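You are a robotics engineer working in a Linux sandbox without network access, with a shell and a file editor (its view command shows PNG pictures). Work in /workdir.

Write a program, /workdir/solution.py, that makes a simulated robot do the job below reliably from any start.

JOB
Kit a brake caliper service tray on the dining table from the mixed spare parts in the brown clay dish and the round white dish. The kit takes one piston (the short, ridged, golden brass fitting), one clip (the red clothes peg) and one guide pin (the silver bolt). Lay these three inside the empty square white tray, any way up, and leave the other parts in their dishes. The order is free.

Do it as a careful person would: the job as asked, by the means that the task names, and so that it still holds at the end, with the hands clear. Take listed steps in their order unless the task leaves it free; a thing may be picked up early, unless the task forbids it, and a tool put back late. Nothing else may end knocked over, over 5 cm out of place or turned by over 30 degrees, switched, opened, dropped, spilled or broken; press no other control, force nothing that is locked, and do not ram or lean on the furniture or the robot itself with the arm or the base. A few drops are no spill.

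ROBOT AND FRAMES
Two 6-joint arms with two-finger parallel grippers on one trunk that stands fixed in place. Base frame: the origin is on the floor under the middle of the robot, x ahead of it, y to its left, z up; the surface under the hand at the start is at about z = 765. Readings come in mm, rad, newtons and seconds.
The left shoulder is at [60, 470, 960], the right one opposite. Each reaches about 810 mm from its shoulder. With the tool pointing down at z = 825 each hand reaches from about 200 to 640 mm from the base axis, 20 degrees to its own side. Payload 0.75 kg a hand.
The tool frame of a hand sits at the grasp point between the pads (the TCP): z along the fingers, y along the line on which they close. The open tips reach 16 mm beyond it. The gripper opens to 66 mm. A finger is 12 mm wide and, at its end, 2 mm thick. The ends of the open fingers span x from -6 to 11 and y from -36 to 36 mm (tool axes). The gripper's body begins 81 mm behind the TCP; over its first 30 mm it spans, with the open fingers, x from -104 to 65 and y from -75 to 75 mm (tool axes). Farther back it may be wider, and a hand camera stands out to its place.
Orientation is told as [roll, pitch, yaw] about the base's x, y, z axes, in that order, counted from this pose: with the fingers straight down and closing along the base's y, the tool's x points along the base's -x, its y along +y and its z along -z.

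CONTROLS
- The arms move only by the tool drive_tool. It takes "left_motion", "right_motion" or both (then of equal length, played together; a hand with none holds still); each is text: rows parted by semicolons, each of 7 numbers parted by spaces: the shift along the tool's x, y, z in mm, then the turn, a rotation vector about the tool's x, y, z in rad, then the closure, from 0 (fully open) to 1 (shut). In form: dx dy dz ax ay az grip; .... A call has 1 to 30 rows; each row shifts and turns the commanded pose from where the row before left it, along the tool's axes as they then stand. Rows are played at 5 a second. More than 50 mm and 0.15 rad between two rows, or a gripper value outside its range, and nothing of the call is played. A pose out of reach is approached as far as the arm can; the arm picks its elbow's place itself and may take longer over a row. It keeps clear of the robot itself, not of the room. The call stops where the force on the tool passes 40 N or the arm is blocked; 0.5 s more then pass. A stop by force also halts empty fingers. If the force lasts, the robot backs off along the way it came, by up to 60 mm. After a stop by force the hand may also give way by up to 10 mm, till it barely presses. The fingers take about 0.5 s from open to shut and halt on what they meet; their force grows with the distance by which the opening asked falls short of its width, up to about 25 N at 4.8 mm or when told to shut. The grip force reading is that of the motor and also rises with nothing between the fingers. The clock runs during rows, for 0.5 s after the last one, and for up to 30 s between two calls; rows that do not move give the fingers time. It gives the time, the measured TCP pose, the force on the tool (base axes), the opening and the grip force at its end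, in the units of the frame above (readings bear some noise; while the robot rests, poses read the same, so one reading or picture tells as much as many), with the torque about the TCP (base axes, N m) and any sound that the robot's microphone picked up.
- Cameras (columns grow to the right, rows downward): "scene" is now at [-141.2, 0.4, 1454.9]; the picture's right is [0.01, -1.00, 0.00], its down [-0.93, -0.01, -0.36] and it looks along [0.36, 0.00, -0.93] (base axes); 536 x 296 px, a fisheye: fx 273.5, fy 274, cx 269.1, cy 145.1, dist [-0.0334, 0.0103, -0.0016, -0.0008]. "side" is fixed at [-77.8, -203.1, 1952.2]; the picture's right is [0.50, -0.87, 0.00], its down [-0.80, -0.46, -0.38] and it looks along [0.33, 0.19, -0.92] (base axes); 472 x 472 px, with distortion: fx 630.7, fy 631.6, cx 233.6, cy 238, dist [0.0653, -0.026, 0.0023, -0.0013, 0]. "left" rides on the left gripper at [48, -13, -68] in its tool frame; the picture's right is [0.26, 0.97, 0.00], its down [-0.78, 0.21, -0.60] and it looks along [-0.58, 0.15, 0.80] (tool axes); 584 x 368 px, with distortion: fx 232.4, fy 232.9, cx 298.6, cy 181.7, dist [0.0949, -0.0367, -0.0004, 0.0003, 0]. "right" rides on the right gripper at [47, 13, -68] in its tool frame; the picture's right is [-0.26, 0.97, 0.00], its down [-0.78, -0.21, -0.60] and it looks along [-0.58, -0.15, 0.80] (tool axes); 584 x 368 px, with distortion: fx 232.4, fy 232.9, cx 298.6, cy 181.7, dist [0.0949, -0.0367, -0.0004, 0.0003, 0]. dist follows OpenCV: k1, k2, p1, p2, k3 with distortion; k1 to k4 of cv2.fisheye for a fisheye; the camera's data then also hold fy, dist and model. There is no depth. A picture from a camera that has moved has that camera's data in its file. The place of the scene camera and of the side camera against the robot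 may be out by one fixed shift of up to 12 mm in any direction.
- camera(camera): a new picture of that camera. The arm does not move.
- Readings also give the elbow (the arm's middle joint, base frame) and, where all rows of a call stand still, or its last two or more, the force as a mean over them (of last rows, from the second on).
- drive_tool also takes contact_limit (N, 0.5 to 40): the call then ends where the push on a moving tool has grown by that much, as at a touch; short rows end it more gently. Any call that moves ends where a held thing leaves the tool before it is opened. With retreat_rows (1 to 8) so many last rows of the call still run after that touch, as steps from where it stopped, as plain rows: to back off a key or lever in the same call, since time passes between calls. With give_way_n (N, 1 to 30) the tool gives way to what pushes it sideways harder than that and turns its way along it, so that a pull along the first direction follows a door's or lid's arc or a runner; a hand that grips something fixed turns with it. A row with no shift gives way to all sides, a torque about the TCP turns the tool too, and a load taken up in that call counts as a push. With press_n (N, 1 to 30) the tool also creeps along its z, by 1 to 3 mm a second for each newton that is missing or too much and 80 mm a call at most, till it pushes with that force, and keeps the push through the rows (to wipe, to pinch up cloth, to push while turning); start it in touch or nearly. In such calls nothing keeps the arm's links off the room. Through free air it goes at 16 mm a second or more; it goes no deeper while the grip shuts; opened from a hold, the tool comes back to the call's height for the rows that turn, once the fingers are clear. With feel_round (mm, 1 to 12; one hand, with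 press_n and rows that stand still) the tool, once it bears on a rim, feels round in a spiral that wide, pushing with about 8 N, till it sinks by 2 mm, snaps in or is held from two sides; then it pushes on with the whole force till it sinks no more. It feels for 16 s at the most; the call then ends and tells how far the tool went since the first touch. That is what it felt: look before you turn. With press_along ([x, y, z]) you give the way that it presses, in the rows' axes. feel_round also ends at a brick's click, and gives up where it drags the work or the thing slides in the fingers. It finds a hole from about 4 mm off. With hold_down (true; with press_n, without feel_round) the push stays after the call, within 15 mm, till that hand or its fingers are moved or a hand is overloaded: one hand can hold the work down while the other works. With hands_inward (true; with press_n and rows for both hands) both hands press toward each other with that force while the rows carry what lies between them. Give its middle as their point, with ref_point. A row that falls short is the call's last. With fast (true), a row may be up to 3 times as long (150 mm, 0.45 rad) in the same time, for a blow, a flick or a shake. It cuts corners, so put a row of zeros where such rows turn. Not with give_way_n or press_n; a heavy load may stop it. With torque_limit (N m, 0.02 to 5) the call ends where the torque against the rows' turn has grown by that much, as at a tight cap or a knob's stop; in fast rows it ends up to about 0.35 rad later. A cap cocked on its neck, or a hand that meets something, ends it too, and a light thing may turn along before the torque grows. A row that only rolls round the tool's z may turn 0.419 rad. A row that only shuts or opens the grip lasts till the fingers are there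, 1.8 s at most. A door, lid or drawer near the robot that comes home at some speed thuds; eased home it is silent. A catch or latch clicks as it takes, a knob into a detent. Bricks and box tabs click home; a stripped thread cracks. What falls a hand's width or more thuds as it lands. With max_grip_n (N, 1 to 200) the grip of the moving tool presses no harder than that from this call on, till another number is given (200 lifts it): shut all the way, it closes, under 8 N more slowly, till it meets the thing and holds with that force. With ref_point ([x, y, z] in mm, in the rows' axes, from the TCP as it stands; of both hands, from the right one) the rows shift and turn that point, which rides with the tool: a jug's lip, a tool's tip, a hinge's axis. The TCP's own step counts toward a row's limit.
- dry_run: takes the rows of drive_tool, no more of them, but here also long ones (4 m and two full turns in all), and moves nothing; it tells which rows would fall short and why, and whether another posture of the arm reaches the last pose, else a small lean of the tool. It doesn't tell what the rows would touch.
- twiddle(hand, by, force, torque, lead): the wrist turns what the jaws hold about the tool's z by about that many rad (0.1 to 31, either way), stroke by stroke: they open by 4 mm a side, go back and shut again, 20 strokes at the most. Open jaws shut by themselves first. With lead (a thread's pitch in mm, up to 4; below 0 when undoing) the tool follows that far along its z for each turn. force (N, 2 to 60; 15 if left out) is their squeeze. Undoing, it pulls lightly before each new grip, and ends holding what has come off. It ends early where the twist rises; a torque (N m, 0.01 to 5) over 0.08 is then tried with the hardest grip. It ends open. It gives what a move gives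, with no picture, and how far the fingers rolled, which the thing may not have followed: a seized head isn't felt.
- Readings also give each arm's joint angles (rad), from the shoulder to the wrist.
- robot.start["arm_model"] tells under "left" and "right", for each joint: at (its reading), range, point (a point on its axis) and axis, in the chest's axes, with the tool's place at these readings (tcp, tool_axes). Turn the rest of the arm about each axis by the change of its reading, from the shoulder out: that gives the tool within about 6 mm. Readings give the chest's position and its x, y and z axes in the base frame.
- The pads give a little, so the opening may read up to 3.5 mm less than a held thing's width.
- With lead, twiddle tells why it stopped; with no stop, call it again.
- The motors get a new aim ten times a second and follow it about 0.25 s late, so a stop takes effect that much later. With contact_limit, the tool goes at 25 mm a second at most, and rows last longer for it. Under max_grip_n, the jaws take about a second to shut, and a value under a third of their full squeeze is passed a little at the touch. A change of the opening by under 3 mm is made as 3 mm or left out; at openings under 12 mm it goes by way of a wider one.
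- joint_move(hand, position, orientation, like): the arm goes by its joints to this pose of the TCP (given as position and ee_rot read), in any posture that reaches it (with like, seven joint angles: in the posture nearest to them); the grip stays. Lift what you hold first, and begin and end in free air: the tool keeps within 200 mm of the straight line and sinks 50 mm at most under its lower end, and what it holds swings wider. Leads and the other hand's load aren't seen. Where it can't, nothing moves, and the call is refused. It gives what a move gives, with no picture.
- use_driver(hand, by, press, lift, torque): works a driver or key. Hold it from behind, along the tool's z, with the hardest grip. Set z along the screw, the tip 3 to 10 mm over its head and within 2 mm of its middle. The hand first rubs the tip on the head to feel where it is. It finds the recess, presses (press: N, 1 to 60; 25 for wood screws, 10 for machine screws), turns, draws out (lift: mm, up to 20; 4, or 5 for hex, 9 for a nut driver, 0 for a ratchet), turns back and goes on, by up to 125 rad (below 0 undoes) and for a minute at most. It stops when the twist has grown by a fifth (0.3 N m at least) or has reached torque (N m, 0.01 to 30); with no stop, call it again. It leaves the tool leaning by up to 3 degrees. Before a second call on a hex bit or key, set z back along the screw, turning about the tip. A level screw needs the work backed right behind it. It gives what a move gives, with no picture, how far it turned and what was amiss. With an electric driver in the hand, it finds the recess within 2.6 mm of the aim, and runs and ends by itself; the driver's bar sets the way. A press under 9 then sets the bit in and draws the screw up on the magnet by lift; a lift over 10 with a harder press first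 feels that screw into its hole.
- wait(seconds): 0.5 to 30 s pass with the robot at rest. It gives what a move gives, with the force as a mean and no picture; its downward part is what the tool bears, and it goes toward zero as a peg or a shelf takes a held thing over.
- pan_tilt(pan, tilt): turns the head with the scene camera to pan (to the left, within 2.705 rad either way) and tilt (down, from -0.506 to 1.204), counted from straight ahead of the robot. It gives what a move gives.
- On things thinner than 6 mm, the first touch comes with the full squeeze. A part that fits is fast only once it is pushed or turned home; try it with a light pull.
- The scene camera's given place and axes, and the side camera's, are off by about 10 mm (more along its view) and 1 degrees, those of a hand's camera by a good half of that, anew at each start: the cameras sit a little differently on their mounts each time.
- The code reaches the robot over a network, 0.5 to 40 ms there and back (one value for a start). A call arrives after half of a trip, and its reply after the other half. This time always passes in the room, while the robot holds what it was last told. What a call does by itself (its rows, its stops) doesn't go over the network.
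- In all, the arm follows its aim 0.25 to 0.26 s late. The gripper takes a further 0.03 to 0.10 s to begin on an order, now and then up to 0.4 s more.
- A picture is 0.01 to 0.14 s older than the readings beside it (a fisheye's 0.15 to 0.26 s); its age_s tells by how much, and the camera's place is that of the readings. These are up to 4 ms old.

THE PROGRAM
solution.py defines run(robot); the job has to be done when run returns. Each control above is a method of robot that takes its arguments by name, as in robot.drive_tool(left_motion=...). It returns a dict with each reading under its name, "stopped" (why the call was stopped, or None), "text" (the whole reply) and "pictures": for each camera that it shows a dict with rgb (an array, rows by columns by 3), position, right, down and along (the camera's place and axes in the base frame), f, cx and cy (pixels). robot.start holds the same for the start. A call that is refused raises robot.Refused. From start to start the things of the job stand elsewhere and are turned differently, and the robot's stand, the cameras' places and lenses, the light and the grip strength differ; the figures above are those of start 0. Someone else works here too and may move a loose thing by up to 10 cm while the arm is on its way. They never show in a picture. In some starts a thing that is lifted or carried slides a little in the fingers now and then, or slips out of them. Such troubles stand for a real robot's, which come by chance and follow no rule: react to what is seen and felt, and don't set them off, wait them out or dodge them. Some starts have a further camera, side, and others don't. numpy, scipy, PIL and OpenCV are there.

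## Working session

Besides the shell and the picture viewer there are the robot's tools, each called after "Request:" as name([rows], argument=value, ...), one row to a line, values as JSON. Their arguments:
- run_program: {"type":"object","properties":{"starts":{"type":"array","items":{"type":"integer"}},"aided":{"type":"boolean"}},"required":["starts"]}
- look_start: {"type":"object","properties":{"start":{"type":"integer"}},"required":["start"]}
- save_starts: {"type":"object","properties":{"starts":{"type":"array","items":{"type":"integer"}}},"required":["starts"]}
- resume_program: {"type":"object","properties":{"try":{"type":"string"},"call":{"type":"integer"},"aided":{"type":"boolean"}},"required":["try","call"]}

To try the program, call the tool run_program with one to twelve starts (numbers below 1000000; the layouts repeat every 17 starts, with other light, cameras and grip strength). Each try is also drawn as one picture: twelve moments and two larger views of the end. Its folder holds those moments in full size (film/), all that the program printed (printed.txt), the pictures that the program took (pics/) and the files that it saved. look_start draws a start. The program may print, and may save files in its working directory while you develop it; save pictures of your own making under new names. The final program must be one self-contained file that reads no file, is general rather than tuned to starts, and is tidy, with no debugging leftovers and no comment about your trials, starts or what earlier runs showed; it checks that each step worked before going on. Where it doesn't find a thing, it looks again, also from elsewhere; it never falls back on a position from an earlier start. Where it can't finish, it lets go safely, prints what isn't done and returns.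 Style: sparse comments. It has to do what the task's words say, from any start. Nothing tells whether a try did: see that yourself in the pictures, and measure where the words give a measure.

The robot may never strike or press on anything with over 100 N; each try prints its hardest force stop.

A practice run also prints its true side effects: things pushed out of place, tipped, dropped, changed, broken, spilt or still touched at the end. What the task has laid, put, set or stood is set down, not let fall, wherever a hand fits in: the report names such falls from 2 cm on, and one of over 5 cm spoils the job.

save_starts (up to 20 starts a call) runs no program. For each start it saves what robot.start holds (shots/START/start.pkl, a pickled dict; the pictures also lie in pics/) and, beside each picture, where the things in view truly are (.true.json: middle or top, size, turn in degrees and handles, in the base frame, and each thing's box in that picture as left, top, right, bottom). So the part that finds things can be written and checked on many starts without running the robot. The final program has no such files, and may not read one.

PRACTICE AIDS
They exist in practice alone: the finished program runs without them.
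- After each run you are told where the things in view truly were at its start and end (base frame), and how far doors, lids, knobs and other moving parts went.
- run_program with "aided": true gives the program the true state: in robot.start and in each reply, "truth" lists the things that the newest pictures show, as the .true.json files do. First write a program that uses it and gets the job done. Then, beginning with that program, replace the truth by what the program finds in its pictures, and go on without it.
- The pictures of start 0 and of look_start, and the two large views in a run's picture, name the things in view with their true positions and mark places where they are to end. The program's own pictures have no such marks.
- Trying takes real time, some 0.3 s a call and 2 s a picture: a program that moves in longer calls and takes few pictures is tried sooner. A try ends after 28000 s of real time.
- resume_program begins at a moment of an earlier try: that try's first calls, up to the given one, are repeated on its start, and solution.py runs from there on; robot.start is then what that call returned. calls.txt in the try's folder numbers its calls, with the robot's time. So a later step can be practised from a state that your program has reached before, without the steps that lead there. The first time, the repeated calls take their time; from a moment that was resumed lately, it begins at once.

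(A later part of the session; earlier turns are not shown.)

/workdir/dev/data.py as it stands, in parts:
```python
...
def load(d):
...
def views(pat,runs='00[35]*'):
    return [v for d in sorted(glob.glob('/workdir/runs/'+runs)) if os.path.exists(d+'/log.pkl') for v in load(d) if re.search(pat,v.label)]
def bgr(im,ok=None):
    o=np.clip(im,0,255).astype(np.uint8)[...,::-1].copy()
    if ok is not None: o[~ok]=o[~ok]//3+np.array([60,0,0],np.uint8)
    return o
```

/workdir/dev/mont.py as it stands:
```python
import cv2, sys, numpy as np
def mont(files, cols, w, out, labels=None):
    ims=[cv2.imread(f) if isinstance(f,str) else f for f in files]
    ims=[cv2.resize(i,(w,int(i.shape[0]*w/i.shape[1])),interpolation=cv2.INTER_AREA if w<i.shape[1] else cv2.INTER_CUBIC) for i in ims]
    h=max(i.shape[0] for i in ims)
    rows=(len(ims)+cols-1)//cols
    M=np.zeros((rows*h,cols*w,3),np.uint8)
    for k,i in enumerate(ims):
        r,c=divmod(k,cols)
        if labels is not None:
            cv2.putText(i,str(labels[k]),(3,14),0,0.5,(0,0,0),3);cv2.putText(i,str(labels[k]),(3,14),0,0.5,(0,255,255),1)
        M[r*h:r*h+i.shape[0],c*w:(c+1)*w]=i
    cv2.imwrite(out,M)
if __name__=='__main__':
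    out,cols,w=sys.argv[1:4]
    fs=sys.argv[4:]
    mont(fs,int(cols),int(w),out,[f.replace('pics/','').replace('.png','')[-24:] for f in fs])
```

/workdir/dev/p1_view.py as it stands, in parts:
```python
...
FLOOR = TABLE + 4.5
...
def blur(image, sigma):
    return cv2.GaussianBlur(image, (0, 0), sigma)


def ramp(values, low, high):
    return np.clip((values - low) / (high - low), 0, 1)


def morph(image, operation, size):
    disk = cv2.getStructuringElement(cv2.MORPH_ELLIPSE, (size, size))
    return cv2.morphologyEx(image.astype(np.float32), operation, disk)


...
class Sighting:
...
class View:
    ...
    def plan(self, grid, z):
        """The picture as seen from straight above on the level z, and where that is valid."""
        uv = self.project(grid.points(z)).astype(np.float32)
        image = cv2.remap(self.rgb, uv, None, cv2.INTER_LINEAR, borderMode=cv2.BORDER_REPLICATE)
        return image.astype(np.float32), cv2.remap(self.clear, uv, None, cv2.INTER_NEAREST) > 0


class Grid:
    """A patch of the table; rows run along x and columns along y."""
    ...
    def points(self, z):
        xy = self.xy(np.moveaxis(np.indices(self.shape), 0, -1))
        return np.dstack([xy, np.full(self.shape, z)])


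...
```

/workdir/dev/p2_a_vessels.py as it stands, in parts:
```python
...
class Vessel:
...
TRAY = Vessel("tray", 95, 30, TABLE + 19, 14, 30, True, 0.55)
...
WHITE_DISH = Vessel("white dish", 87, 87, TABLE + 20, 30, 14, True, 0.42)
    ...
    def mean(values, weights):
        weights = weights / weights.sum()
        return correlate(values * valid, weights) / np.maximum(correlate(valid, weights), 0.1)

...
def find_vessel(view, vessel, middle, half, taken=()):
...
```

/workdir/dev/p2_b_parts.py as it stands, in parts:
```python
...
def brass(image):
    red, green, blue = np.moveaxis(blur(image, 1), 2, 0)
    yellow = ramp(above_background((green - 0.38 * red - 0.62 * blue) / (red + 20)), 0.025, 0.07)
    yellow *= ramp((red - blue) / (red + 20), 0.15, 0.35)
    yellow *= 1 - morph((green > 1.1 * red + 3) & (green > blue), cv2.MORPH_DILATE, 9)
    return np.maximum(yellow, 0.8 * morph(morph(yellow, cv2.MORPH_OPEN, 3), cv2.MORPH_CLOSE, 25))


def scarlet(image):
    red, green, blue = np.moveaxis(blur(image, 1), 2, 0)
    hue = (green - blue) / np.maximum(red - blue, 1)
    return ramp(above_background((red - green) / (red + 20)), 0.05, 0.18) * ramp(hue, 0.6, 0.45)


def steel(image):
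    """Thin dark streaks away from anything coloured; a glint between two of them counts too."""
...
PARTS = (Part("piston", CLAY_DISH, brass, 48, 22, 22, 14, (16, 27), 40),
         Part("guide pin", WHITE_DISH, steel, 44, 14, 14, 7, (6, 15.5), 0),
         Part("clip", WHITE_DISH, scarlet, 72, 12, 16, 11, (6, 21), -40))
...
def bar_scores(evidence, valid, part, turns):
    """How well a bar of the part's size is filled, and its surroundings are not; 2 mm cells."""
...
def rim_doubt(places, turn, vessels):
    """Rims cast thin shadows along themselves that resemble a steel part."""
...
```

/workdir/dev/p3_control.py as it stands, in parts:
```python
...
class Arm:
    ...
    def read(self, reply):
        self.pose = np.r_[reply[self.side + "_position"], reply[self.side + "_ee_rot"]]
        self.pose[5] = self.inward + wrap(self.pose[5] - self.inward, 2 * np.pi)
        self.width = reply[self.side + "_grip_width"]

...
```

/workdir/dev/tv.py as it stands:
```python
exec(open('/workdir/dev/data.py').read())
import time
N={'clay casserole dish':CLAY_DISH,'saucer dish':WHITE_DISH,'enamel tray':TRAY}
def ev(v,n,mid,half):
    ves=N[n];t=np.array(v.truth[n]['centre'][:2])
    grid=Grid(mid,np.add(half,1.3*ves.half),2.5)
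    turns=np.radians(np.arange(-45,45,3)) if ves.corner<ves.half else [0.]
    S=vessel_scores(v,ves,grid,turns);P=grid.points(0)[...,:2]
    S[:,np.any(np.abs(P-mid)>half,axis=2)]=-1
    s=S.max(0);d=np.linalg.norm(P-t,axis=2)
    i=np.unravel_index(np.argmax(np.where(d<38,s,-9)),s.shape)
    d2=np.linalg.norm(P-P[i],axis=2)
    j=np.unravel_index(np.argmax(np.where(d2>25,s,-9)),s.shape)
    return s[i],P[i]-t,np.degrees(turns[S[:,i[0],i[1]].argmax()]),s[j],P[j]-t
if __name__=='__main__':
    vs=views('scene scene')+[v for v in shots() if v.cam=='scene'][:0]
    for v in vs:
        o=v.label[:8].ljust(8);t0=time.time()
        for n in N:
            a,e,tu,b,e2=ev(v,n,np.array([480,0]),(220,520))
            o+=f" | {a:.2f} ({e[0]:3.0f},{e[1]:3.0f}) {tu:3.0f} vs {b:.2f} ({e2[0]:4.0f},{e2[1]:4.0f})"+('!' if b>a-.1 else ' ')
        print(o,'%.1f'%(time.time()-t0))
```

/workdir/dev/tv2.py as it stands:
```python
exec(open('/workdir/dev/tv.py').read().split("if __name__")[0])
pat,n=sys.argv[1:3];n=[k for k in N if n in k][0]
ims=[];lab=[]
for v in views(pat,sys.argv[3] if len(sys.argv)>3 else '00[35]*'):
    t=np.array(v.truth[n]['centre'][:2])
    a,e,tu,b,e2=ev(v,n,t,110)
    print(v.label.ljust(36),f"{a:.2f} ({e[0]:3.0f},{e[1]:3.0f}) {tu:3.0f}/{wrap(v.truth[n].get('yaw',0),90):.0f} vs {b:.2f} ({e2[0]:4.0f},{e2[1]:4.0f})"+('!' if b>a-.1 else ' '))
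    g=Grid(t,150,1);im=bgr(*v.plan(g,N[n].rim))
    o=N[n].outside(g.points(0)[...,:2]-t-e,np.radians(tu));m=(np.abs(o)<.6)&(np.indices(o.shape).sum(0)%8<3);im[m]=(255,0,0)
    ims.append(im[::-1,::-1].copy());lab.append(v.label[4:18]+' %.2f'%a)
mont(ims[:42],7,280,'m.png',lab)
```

```bash
cd /workdir/runs; cut -c1-170 006_start101/notes.txt | head -120; ls 006_start101/pics | head -30
```

```text
1     left 14 rows at [280.4 459.  998.3  -0.7  -1.  -89.7] bias [-0.4  1.   1.7] F [11.8, -1.1, 5.0] w 65.9
1 park(left) -> None 
2     right 14 rows at [ 280.  -458.4  997.9    0.8   -0.9   89.8] bias [ 0.  -1.6  2.1] F [11.2, 1.1, 3.1] w 65.9
2 park(right) -> None 
5 find_vessel( tray [480.   0.] (220 540)) -> <480,65 3d s0.72 f770> 
5 find_vessel( clay dish [480.   0.] (220 540)) -> <522,268 0d s0.59 f770> 
5 find_vessel( white dish [480.   0.] (220 540)) -> <485,-142 0d s0.62 f770> 
6 find_vessel( tray [480.  65.] 125) -> <480,65 3d s0.73 f770> 
6 follow_tray() -> False 
7     left 12 rows at [ 445.9  149.7 1012.7   -0.3   -0.5  -90. ] bias [ 0.5 -2.9 -2.2] F [-18.3, 16.2, -9.5] w 65.9
8 mounting_error(( )) -> [ 1.7 -2.4 -5.1] 
9     left 5 rows at [461.9 103.  903.6  -0.6  -0.1 -90. ] bias [ 1.  -2.4 -3.1] F [-18.3, 18.1, -1.7] w 65.9
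10 mounting_error((  )) -> [ 1.4 -2.7 -5.1] 
10 find_vessel( tray [480.  65.] 70) -> <470,38 3d s0.92 f770> 
10 find_vessel( tray [480.  65.] 70) -> <470,42 3d s0.90 f770> 
11 find_vessel( tray [480.  65.] 125) -> <480,65 3d s0.68 f770> 
11 follow_tray() -> False 
11 find_part( piston <470,38 3d s0.92 f770> 100) -> <470,164 -23d s0.00 f770> 
11 find_part( guide pin <470,38 3d s0.92 f770> 100) -> <383,99 -76d s0.02 f770> 
11 find_part( clip <470,38 3d s0.92 f770> 100) -> <448,148 -8d s0.02 f770> 
11 find_part( piston <470,42 3d s0.90 f770> 100) -> <387,111 -57d s0.00 f770> 
11 find_part( guide pin <470,42 3d s0.90 f770> 100) -> <472,53 89d s0.04 f770> 
11 find_part( clip <470,42 3d s0.90 f770> 100) -> <488,146 -1d s0.13 f770> 
11 inspect_tray( (240 130)) -> None <470,46 3d s0.00 f770>{}
11 choose_arm( piston <522,268 90d s0.00 f770>) -> True 
12     left 9 rows at [497.2 330.1 959.3  -1.4  -0.3 -89.8] bias [-2.3  2.4 11.2] F [20.4, -6.4, -0.2] w 65.9
13 mounting_error((   )) -> [ 1.3 -2.7 -5. ] 
13 find_vessel( tray [470.   37.5] 50) -> <480,35 0d s0.84 f770> 
13 find_vessel( clay dish [522.5 267.5] 110) -> <512,242 0d s0.68 f770> 
13 find_part( piston <522,268 0d s0.00 f770> 130) -> <487,237 -90d s0.90 f770> 
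13 resting_level(piston <487,237 -90d s0.90 f770> {tray:<480,35 0d s0.84 f770> clay dish:<512,242 0d s0.68 f770>}) -> 770.5 
13 choose_arm( piston <487,237 -90d s0.90 f771>) -> False 
13 search( piston) -> <487,237 -90d s0.90 f771> 
14     left 4 rows at [475.4 256.7 895.5   5.8  -4.5 -89.5] bias [-1.1  0.8 -4.8] F [5.5, -3.5, 4.9] w 65.9
15 find_part( piston <487,237 -90d s0.90 f771> 30) -> <484,242 -89d s0.86 f771> 
16     left 5 rows at [483.4 246.3 830.2   6.3  -4.8 -89.2] bias [-1.8  0.2 -6.4] F [0.4, 0.9, 5.7] w 49.9
17 find_part( piston <484,242 -89d s0.86 f771> 22) -> <484,241 -89d s0.87 f771> 
17 approach( piston <487,237 -90d s0.90 f771> 40) -> (<484,241 -89d s0.87 f771> [482.8 239.4 792.5   6.   -4.  -88.8]) 
18     left 2 rows at [479.3 241.4 818.6   5.6  -4.3 -88.7] bias [ 1.7 -1.8 -2.8] F [-13.4, 7.0, 4.1] w 40.0
19     left 2 rows at [481.6 239.6 808.9   5.5  -4.3 -88.8] bias [ 1.8 -1.4 -3.1] F [-15.0, 8.8, 3.5] w 40.0
20     left 2 rows at [482.5 239.  798.7   5.5  -4.3 -88.7] bias [ 1.7 -1.  -2.9] F [-13.2, 8.1, 3.3] w 40.0
21     left 1 rows at [483.7 238.5 795.5   5.7  -4.4 -88.7] bias [ 0.7 -0.2 -3.7] F [-8.3, 4.5, 5.9] w 40.0
22     left 1 rows at [484.4 238.  793.5   5.9  -4.6 -88.7] bias [-0.7  0.9 -4.7] F [-5.1, 2.0, 5.1] w 40.0
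22 lower(left [482.8 239.4 792.5   6.   -4.  -88.8]) -> 1.0 
23     left 1 rows at [485.6 237.3 793.6   6.2  -4.8 -88.7] bias [-1.9  1.6 -4.8] F [2.4, -0.6, 5.0] w 20.8
23 pick( piston <487,237 -90d s0.90 f771> 0) -> . 
24 find_vessel( tray [480.  65.] 125) -> <480,65 3d s0.72 f770> 
24 follow_tray() -> False 
25     left 4 rows at [478.8 240.9 826.8   4.1  -3.6 -88.7] bias [ 4.9 -2.  16.6] F [-2.0, 1.3, -9.8] w 20.8
26     left 2 rows at [478.8 240.8 848.1   4.1  -3.6 -88.6] bias [ 4.9 -1.9 16.7] F [-1.6, 2.4, -9.6] w 20.8
27     left 13 rows at [508.6  56.4 844.    3.9  -8.2 -86.9] bias [-0.7 -1.9 -1.3] F [-24.5, 22.0, -1.1] w 20.8
27 carry( [507.9  54.5 796.    4.   -8.  -87. ] .) -> None 
28 find_vessel( tray [480.  65.] 125) -> <478,65 3d s0.75 f770> 
28 follow_tray() -> False 
29     left 2 rows at [509.9  54.  839.1   4.2  -8.4 -86.9] bias [-2.5 -0.8 -6.4] F [0.2, 0.8, 5.0] w 20.8
30     left 2 rows at [509.9  53.2 829.6   4.3  -8.5 -86.9] bias [-3.9  0.3 -6.9] F [4.9, -5.0, 5.4] w 20.8
31     left 2 rows at [507.5  54.5 817.    4.1  -8.4 -86.8] bias [-2.9 -0.1 -4.3] F [7.9, -6.5, 5.1] w 20.8
32     left 2 rows at [508.   53.8 809.7   4.2  -8.5 -86.8] bias [-3.1  0.6 -7. ] F [5.3, -4.8, 4.9] w 20.8
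33     left 2 rows at [507.7  53.9 802.2   4.2  -8.7 -86.7] bias [-2.8  1.  -7.2] F [5.0, -5.7, 4.8] w 20.8
34     left 1 rows at [507.6  53.9 798.1   4.2  -8.7 -86.7] bias [-2.6  1.4 -7.1] F [6.0, -5.7, 4.0] w 20.8
35     left 1 rows at [507.8  53.9 796.3   4.3  -8.7 -86.7] bias [-2.6  1.8 -7.5] F [6.3, -5.5, 4.7] w 20.8
35 lower(left [507.9  54.5 796.    4.   -8.  -87. ]) -> 0.3 
36     left 1 rows at [506.7  54.8 794.1   4.2  -8.4 -87. ] bias [-1.5  0.9 -5.3] F [-4.6, 3.5, 4.1] w 33.0
37     left 3 rows at [500.7  59.9 797.5   2.4  -6.7 -87. ] bias [ 4.5 -4.2 22.3] F [-5.9, 4.2, -6.6] w 33.0
38     left 2 rows at [501.9  58.6 824.2   2.2  -6.6 -87.1] bias [ 3.3 -2.9 23.2] F [1.2, -2.6, -7.9] w 33.0
38 lay( piston .) -> None 
38 transfer( piston 0) -> None 
39     left 4 rows at [502.8  57.6 867.1   2.2  -6.7 -87.1] bias [ 2.4 -1.9 23.1] F [-3.9, 4.1, -8.1] w 33.0
39 clear_hand() -> None 
40 find_vessel( tray [480.  65.] 125) -> <480,65 3d s0.73 f770> 
40 follow_tray() -> False 
41     left 3 rows at [453.6  83.3 883.   -1.3   0.9 -89.6] bias [-0.7 -1.7 17.5] F [10.1, -10.5, -4.2] w 65.9
43     left 5 rows at [438.  126.9 992.1  -1.7   1.2 -89.9] bias [-1.6  0.9 18.4] F [-2.1, 1.1, -9.1] w 65.9
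44 find_vessel( tray [470.  46.] 70) -> <470,41 3d s0.76 f770> 
44 find_vessel( tray [470.  46.] 70) -> <468,41 3d s0.90 f770> 
45 find_vessel( tray [480.  65.] 125) -> <480,65 3d s0.71 f770> 
45 follow_tray() -> False 
45 find_part( piston <470,41 3d s0.76 f770> 100) -> <504,61 -85d s0.93 f770> 
45 find_part( guide pin <470,41 3d s0.76 f770> 100) -> <505,99 60d s0.13 f770> 
45 find_part( clip <470,41 3d s0.76 f770> 100) -> <504,75 84d s0.03 f770> 
45 find_part( piston <468,41 3d s0.90 f770> 100) -> <505,59 -87d s0.92 f770> 
45 find_part( guide pin <468,41 3d s0.90 f770> 100) -> <508,98 64d s0.12 f770> 
45 find_part( clip <468,41 3d s0.90 f770> 100) -> <460,146 -8d s0.06 f770> 
45 inspect_tray( (130 240)) -> None <472,41 3d s0.00 f770>{piston:<34,20 -85d s0.93 f770>}
46     left 17 rows at [283.1 460.  998.1  -0.4  -0.9 -90. ] bias [-3.1  0.   1.9] F [11.9, -0.5, 2.9] w 65.9
46 park(left) -> None 
47 find_vessel( tray [480.  65.] 125) -> <482,65 3d s0.70 f770> 
47 follow_tray() -> False 
48     right 15 rows at [ 429.4  -66.9 1003.6   -2.1   -6.2   90.2] bias [ 0.4  1.6 -4.3] F [-17.0, -16.9, -8.3] w 65.9
49 mounting_error(( )) -> [-3.  -1.7  1.3] 
50     right 4 rows at [449.2 -18.2 896.   -1.9  -9.5  90.2] bias [ 0.9  1.7 -4.3] F [-17.2, -19.8, -1.2] w 65.9
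51 mounting_error((  )) -> [-3.  -1.7  1.3] 
51 find_vessel( tray [471.8  41. ] 70) -> <464,51 -3d s0.77 f770> 
51 find_vessel( tray [471.8  41. ] 70) -> <467,51 -3d s0.82 f770> 
52 find_vessel( tray [480.  65.] 125) -> <478,65 3d s0.60 f770> 
52 follow_tray() -> False 
52 find_part( piston <464,51 -3d s0.77 f770> 100) -> <502,63 88d s0.91 f770> 
52 find_part( guide pin <464,51 -3d s0.77 f770> 100) -> <413,-28 -6d s0.10 f770> 
52 find_part( clip <464,51 -3d s0.77 f770> 100) -> <507,71 86d s0.02 f770> 
52 find_part( piston <467,51 -3d s0.82 f770> 100) -> <504,60 88d s0.92 f770> 
52 find_part( guide pin <467,51 -3d s0.82 f770> 100) -> <462,110 85d s0.45 f770> 
52 find_part( clip <467,51 -3d s0.82 f770> 100) -> <511,70 82d s0.01 f770> 
52 inspect_tray( (240 130)) -> None <468,51 -3d s0.00 f770>{piston:<37,9 88d s0.92 f770> guide pin:<-5,59 85d s0.45 f770>}
52 choose_arm( guide pin <485,-142 90d s0.00 f770>) -> True 
53     right 7 rows at [ 458.5 -205.   956.4    1.7    0.2   89.8] bias [-1.1 -2.5 14.1] F [16.2, 11.0, 0.2] w 65.9
54 mounting_error((   )) -> [-3.  -1.7  1.4] 
54 find_vessel( tray [464.2  51. ] 50) -> <472,61 -3d s0.99 f770> 
54 find_vessel( white dish [ 485.  -142.5] 110) -> <465,-145 0d s0.83 f770> 
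54 find_part( guide pin <485,-142 0d s0.00 f770> 130) -> <500,-150 88d s0.86 f770> 
54 resting_level(guide pin <500,-150 88d s0.86 f770> {tray:<472,61 -3d s0.99 f770> white dish:<465,-145 0d s0.83 f770>}) -> 770.5 
54 choose_arm( guide pin <500,-150 88d s0.86 f771>) -> False 
54 search( guide pin) -> <500,-150 88d s0.86 f771> 
54 transfer( guide pin 0) -> None 
54 clear_hand() -> None 
55 find_vessel( tray [480.  65.] 125) -> <485,65 0d s0.76 f770> 
55 follow_tray() -> False 
56     right 8 rows at [447.   -8.6 895.1  -2.1 -10.1  90.1] bias [-0.1  2.1 -3.4] F [-19.0, -21.1, -3.5] w 65.9
58     right 4 rows at [427.4 -54.5 979.1  -0.2  -4.9  90. ] bias [-0.9 -0.8 20.2] F [5.4, 6.1, -5.0] w 65.9
59 find_vessel( tray [468.5  51. ] 70) -> <466,51 -3d s0.70 f770> 
59 find_vessel( tray [468.5  51. ] 70) -> <464,48 -3d s0.99 f770> 
000_left.json
000_left.png
000_right.json
000_right.png
000_scene.json
000_scene.png
000_side.json
000_side.png
006_scene.json
006_scene.png
007_scene.json
007_scene.png
009_left.json
009_left.png
012_left.json
012_left.png
013_scene.json
013_scene.png
016_left.json
016_left.png
018_left.json
018_left.png
021_left.json
021_left.png
029_scene.json
029_scene.png
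034_scene.json
034_scene.png
048_scene.json
048_scene.png
```

```bash
cd /workdir/dev; cat > at.py <<'E'
# usage: at.py part run:call:x,y ...   (call = number in notes.txt)
exec(open('/workdir/dev/data.py').read())
part=[p for p in PARTS if sys.argv[1] in p.name][0]
ims=[];lab=[];C={}
for a in sys.argv[2:]:
    r,i,xy=a.split(':');d=sorted(glob.glob('/workdir/runs/*_start'+r))[-1];xy=np.array(eval(xy),float)
    if d not in C: C[d]=load(d)
    v=[v for v in C[d] if v.i<int(i) and v.cam in('left','right')][-1]
    I,ok=v.plan(Grid(xy,130,1),FLOOR+.6*part.height)
    ims.append(np.hstack([cv2.resize(bgr(v.rgb),(414,261)),bgr(I,ok)[::-1,::-1],bgr(np.dstack([part.looks(I)*255]*3),ok)[::-1,::-1]]));lab.append(a)
mont(ims,min(2,len(ims)),936,'m.png',lab)
E
python at.py pin 101:49:467,51 101:51:467,51 101:57:467,51 101:99:467,51; grep -E "inspect_tray" ../runs/006_start101/notes.txt
```

```text
11 inspect_tray( (240 130)) -> None <470,46 3d s0.00 f770>{}
45 inspect_tray( (130 240)) -> None <472,41 3d s0.00 f770>{piston:<34,20 -85d s0.93 f770>}
52 inspect_tray( (240 130)) -> None <468,51 -3d s0.00 f770>{piston:<37,9 88d s0.92 f770> guide pin:<-5,59 85d s0.45 f770>}
60 inspect_tray( (130 240)) -> None <468,53 -3d s0.00 f770>{piston:<38,10 88d s0.94 f770>}
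97 inspect_tray( (130 240)) -> None <467,52 -3d s0.00 f770>{piston:<39,13 89d s0.91 f770> guide pin:<-18,46 84d s0.40 f770> clip:<-40,-6 87d s0.96 f770>}
```

View /workdir/dev/m.png

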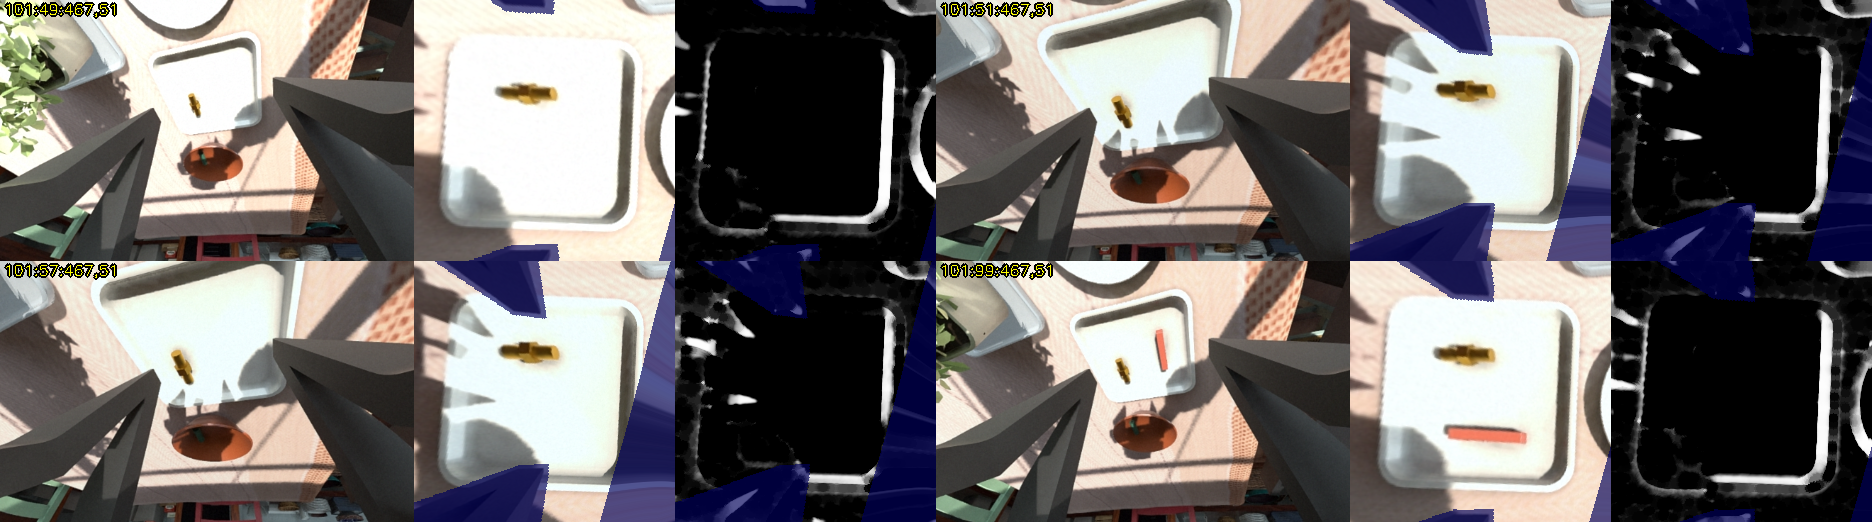

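```bash
cd /workdir/dev; cat > pinset.py <<'E'
exec(open('/workdir/dev/data.py').read())
S=[]
for v in views('(left|right) (coach bolt (240|110|40)|clothes peg (240|110|40)|survey tray|final tray|.* after)$','00[35]*'):
    if v.run in('003_1','003_8') and v.cam=='right' and ('40' in v.tag.split() or 'after' in v.tag): continue
    n,ves=('enamel tray',TRAY) if 'tray' in v.tag or 'after' in v.tag else ('saucer dish',WHITE_DISH)
    c=np.array(v.truth[n]['centre'][:2]);s=find_vessel(v,ves,c,30)
    t=np.array(v.truth['coach bolt']['centre'][:2])+s.xy-c
    I,ok=v.plan(Grid(s.xy,140,1),779)
    want=np.linalg.norm(t-s.xy)<80 and ('bolt' in v.tag or 'final' in v.tag)
    S.append((v.label,I.astype(np.uint8),ok,ves.name,s.turn,t-s.xy,want))
for v in views('^006_101 (48|50|56|93) ','006*'):
    s=find_vessel(v,TRAY,np.array([467,51.]),30);I,ok=v.plan(Grid(s.xy,140,1),779)
    S.append((v.label,I.astype(np.uint8),ok,'tray',s.turn,np.array([500,500]),False))
pickle.dump(S,open('pinset.pkl','wb'));print(len(S))
E
python pinset.py
cat > tb2.py <<'E'
exec(open('/workdir/dev/data.py').read())
S=pickle.load(open('pinset.pkl','rb'));VV={v.name:v for v in(TRAY,WHITE_DISH)}
P=Grid([0,0],140,1).points(0)[::2,::2,:2];turns=np.radians(np.arange(0,180,7.5))
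def test(fn,show=False):
    T=[];F=[]
    for l,I,ok,vn,tu,t,want in S:
        I=I.astype(np.float32);E=fn(I)*ok
        sc=bar_scores(E,ok,PARTS[1],turns)
        for layer,u in zip(sc,turns): layer-=rim_doubt(P,u,{VV[vn]:Sighting(np.zeros(2),tu)})
        s=sc.max(0);d=np.linalg.norm(P-t,axis=2)
        im=np.hstack([bgr(I,ok)[::-1,::-1],bgr(np.dstack([E*255]*3),ok)[::-1,::-1]])
        if want: T.append((s[d<16].max(),l,im))
        m=np.where((d>30)&(np.linalg.norm(P,axis=2)<105),s,-1);i=np.unravel_index(m.argmax(),m.shape)
        im=im.copy();cv2.circle(im,(561-2*int(i[1]),280-2*int(i[0])),3,(0,0,255),-1);F.append((m.max(),l,im))
    T.sort(key=lambda r:r[0]);F.sort(key=lambda r:-r[0])
    print('T',np.array([r[0] for r in T[:10]]),T[len(T)//2][0],'\nF',np.array([r[0] for r in F[:14]]))
    if show: R=T[:4]+F[:8];mont([r[2] for r in R],4,480,'m.png',[f'{r[1][4:]} {r[0]:.2f}' for r in R])
def mk(k=.1,base=.3,sz=7,dil=7):
    def f(image):
        light=np.log(blur(image,.7).mean(2)+20)
        fine=np.tanh(np.maximum(morph(light,cv2.MORPH_BLACKHAT,sz)-.015,0)/k)
        return steel(image)*(base+(1-base)*morph(morph(fine,cv2.MORPH_CLOSE,11),cv2.MORPH_DILATE,dil))
    return f
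if __name__=='__main__':
    test(steel);test(mk(.1,.3,7,5));test(mk(.06,.3,5,5),True)
E
python tb2.py
```

```text
189
T [0.05 0.36 0.48 0.49 0.5  0.53 0.55 0.55 0.56 0.56] 0.77519935 
F [0.88 0.76 0.42 0.42 0.4  0.4  0.39 0.36 0.36 0.35 0.34 0.34 0.33 0.33]
T [0.05 0.37 0.42 0.47 0.5  0.54 0.55 0.56 0.57 0.59] 0.77880555 
F [0.87 0.76 0.37 0.33 0.32 0.31 0.31 0.31 0.3  0.3  0.3  0.29 0.29 0.28]
T [0.05 0.37 0.44 0.49 0.51 0.56 0.56 0.57 0.57 0.59] 0.7776918 
F [0.87 0.76 0.36 0.31 0.3  0.29 0.29 0.29 0.28 0.28 0.28 0.27 0.27 0.27]
```

View /workdir/dev/m.png

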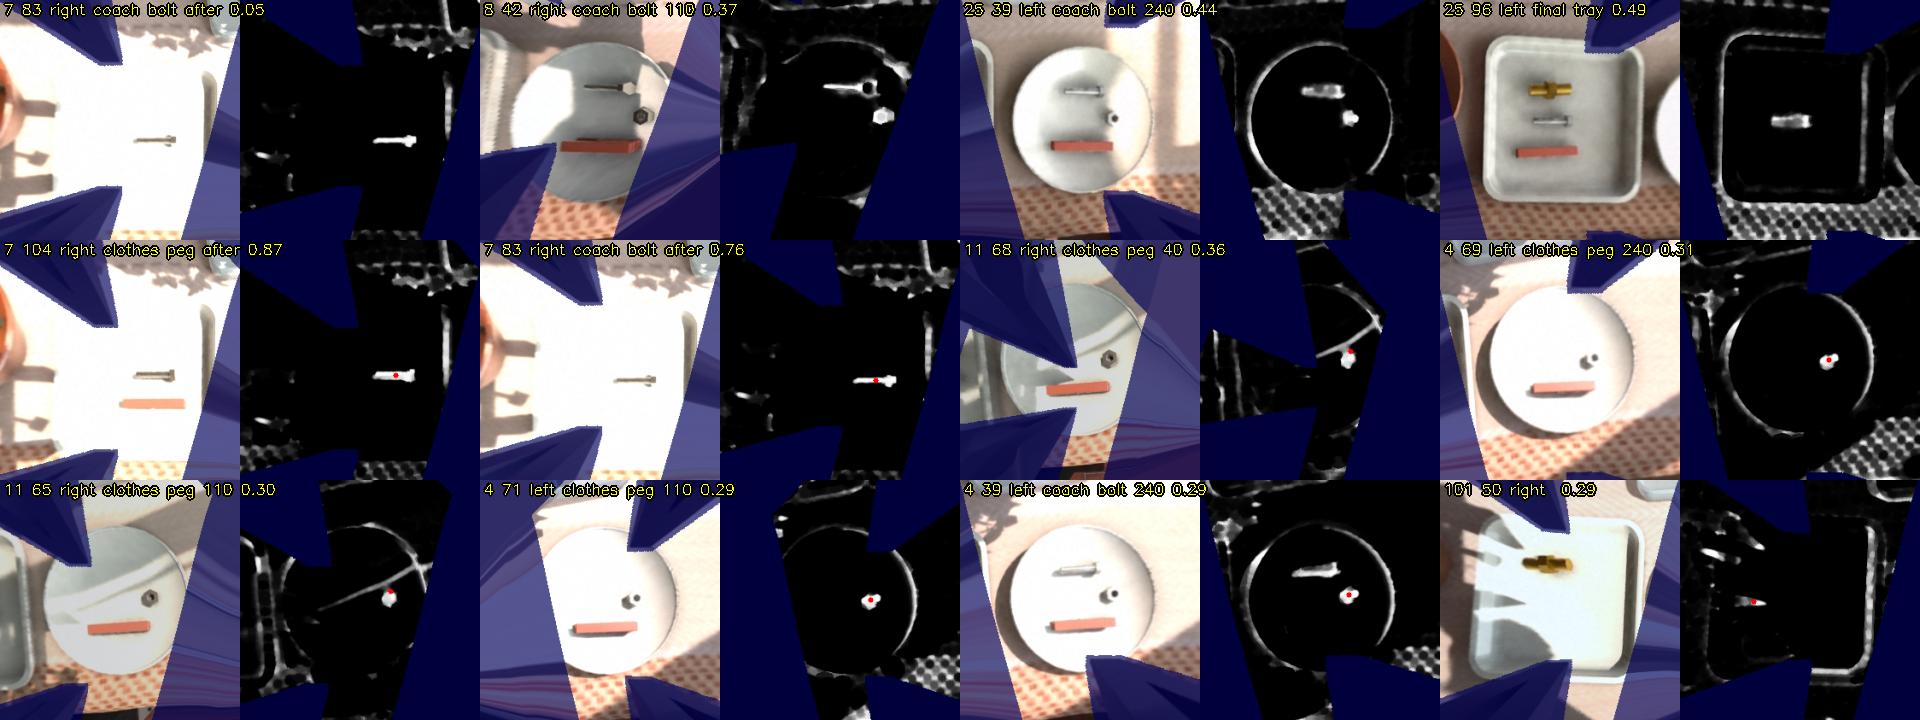

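```bash
cd /workdir/dev; cat > tb3.py <<'E'
exec(open('/workdir/dev/tb2.py').read().split("if __name__")[0])
def mk(a=.2,k=.06,base=.2,th=0,c=9,dil=5):
    def f(image):
        image=blur(image,.7);light=np.log(image.mean(2)+20)
        st=morph(light,cv2.MORPH_BLACKHAT,13)+th*morph(light,cv2.MORPH_TOPHAT,7)
        st=morph(np.tanh(np.maximum(st-.02,0)/a),cv2.MORPH_CLOSE,c)
        fine=morph(morph(np.tanh(np.maximum(morph(light,cv2.MORPH_BLACKHAT,5)-.015,0)/k),cv2.MORPH_CLOSE,11),cv2.MORPH_DILATE,dil)
        coloured=np.maximum(ramp(np.ptp(image,axis=2),50,70),np.maximum(brass(image),scarlet(image)))
        return st*(base+(1-base)*fine)*(1-morph(morph(coloured,cv2.MORPH_OPEN,9),cv2.MORPH_DILATE,15))
    return f
S=[s for s in S if not(s[0].startswith('003_7') and 'after' in s[0]) and not s[0].startswith('003_8 42')]
for kw in eval(sys.argv[1]): print(kw);test(mk(**kw))
E
python tb3.py "[dict(a=.13),dict(th=1),dict(th=1,a=.15,dil=3,k=.04)]" > o1 & python tb3.py "[dict(a=.13,dil=3),dict(th=1,dil=1,k=.04),dict(th=.5,a=.15,base=0,k=.04)]" > o2; wait; cat o1 o2; rm o1 o2; python tv2.py '003_7.*(after|tray)' tray '003_start7'
```

```text
{'a': 0.13}
T [0.53 0.55 0.59 0.59 0.64 0.65 0.65 0.66 0.66 0.67] 0.8257854 
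F [0.4  0.33 0.32 0.31 0.31 0.3  0.29 0.29 0.28 0.28 0.28 0.28 0.28 0.28]
{'th': 1}
T [0.51 0.53 0.56 0.59 0.59 0.6  0.6  0.6  0.61 0.62] 0.7826489 
F [0.35 0.31 0.29 0.29 0.29 0.28 0.27 0.27 0.27 0.27 0.26 0.26 0.26 0.25]
{'th': 1, 'a': 0.15, 'dil': 3, 'k': 0.04}
T [0.53 0.59 0.6  0.61 0.63 0.63 0.64 0.65 0.65 0.65] 0.7626488 
F [0.36 0.33 0.3  0.3  0.29 0.29 0.28 0.28 0.27 0.27 0.27 0.27 0.27 0.27]
{'a': 0.13, 'dil': 3}
T [0.54 0.55 0.57 0.59 0.59 0.6  0.63 0.64 0.65 0.66] 0.7535989 
F [0.34 0.3  0.28 0.28 0.28 0.28 0.26 0.26 0.26 0.26 0.25 0.25 0.24 0.24]
{'th': 1, 'dil': 1, 'k': 0.04}
T [0.46 0.46 0.49 0.49 0.49 0.5  0.5  0.51 0.51 0.52] 0.6388552 
F [0.31 0.28 0.26 0.25 0.25 0.25 0.25 0.24 0.24 0.24 0.23 0.23 0.22 0.22]
{'th': 0.5, 'a': 0.15, 'base': 0, 'k': 0.04}
T [0.53 0.59 0.59 0.63 0.63 0.63 0.65 0.66 0.66 0.68] 0.8275349 
F [0.41 0.35 0.32 0.32 0.31 0.31 0.3  0.3  0.3  0.3  0.3  0.29 0.29 0.29]
003_7 12 left survey tray            0.88 (  0, 20)   0/0 vs 0.74 (   0,  50) 
003_7 27 left hose coupling after    0.80 (-10, 25)   0/0 vs 0.56 (  15,  20) 
003_7 42 left hose coupling after    0.80 (-10, 25)   0/0 vs 0.53 (  15,  20) 
003_7 57 left hose coupling after    0.80 (-10, 25)   0/0 vs 0.53 (  15,  20) 
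003_7 59 left final tray             0.87 (  0, 20)   0/0 vs 0.72 (   0,  48) 
003_7 62 right survey tray           0.67 ( -5,  0)   0/0 vs 0.41 (  22,   0) 
003_7 83 right coach bolt after      0.27 ( 28, 22) -24/0 vs 0.26 (  78,  40)!
003_7 104 right clothes peg after    0.30 ( 20, 20) -21/0 vs 0.30 (  70,  20)!
003_7 106 right final tray           0.64 ( -5, -2)   0/0 vs 0.41 (  28,  -2) 
```

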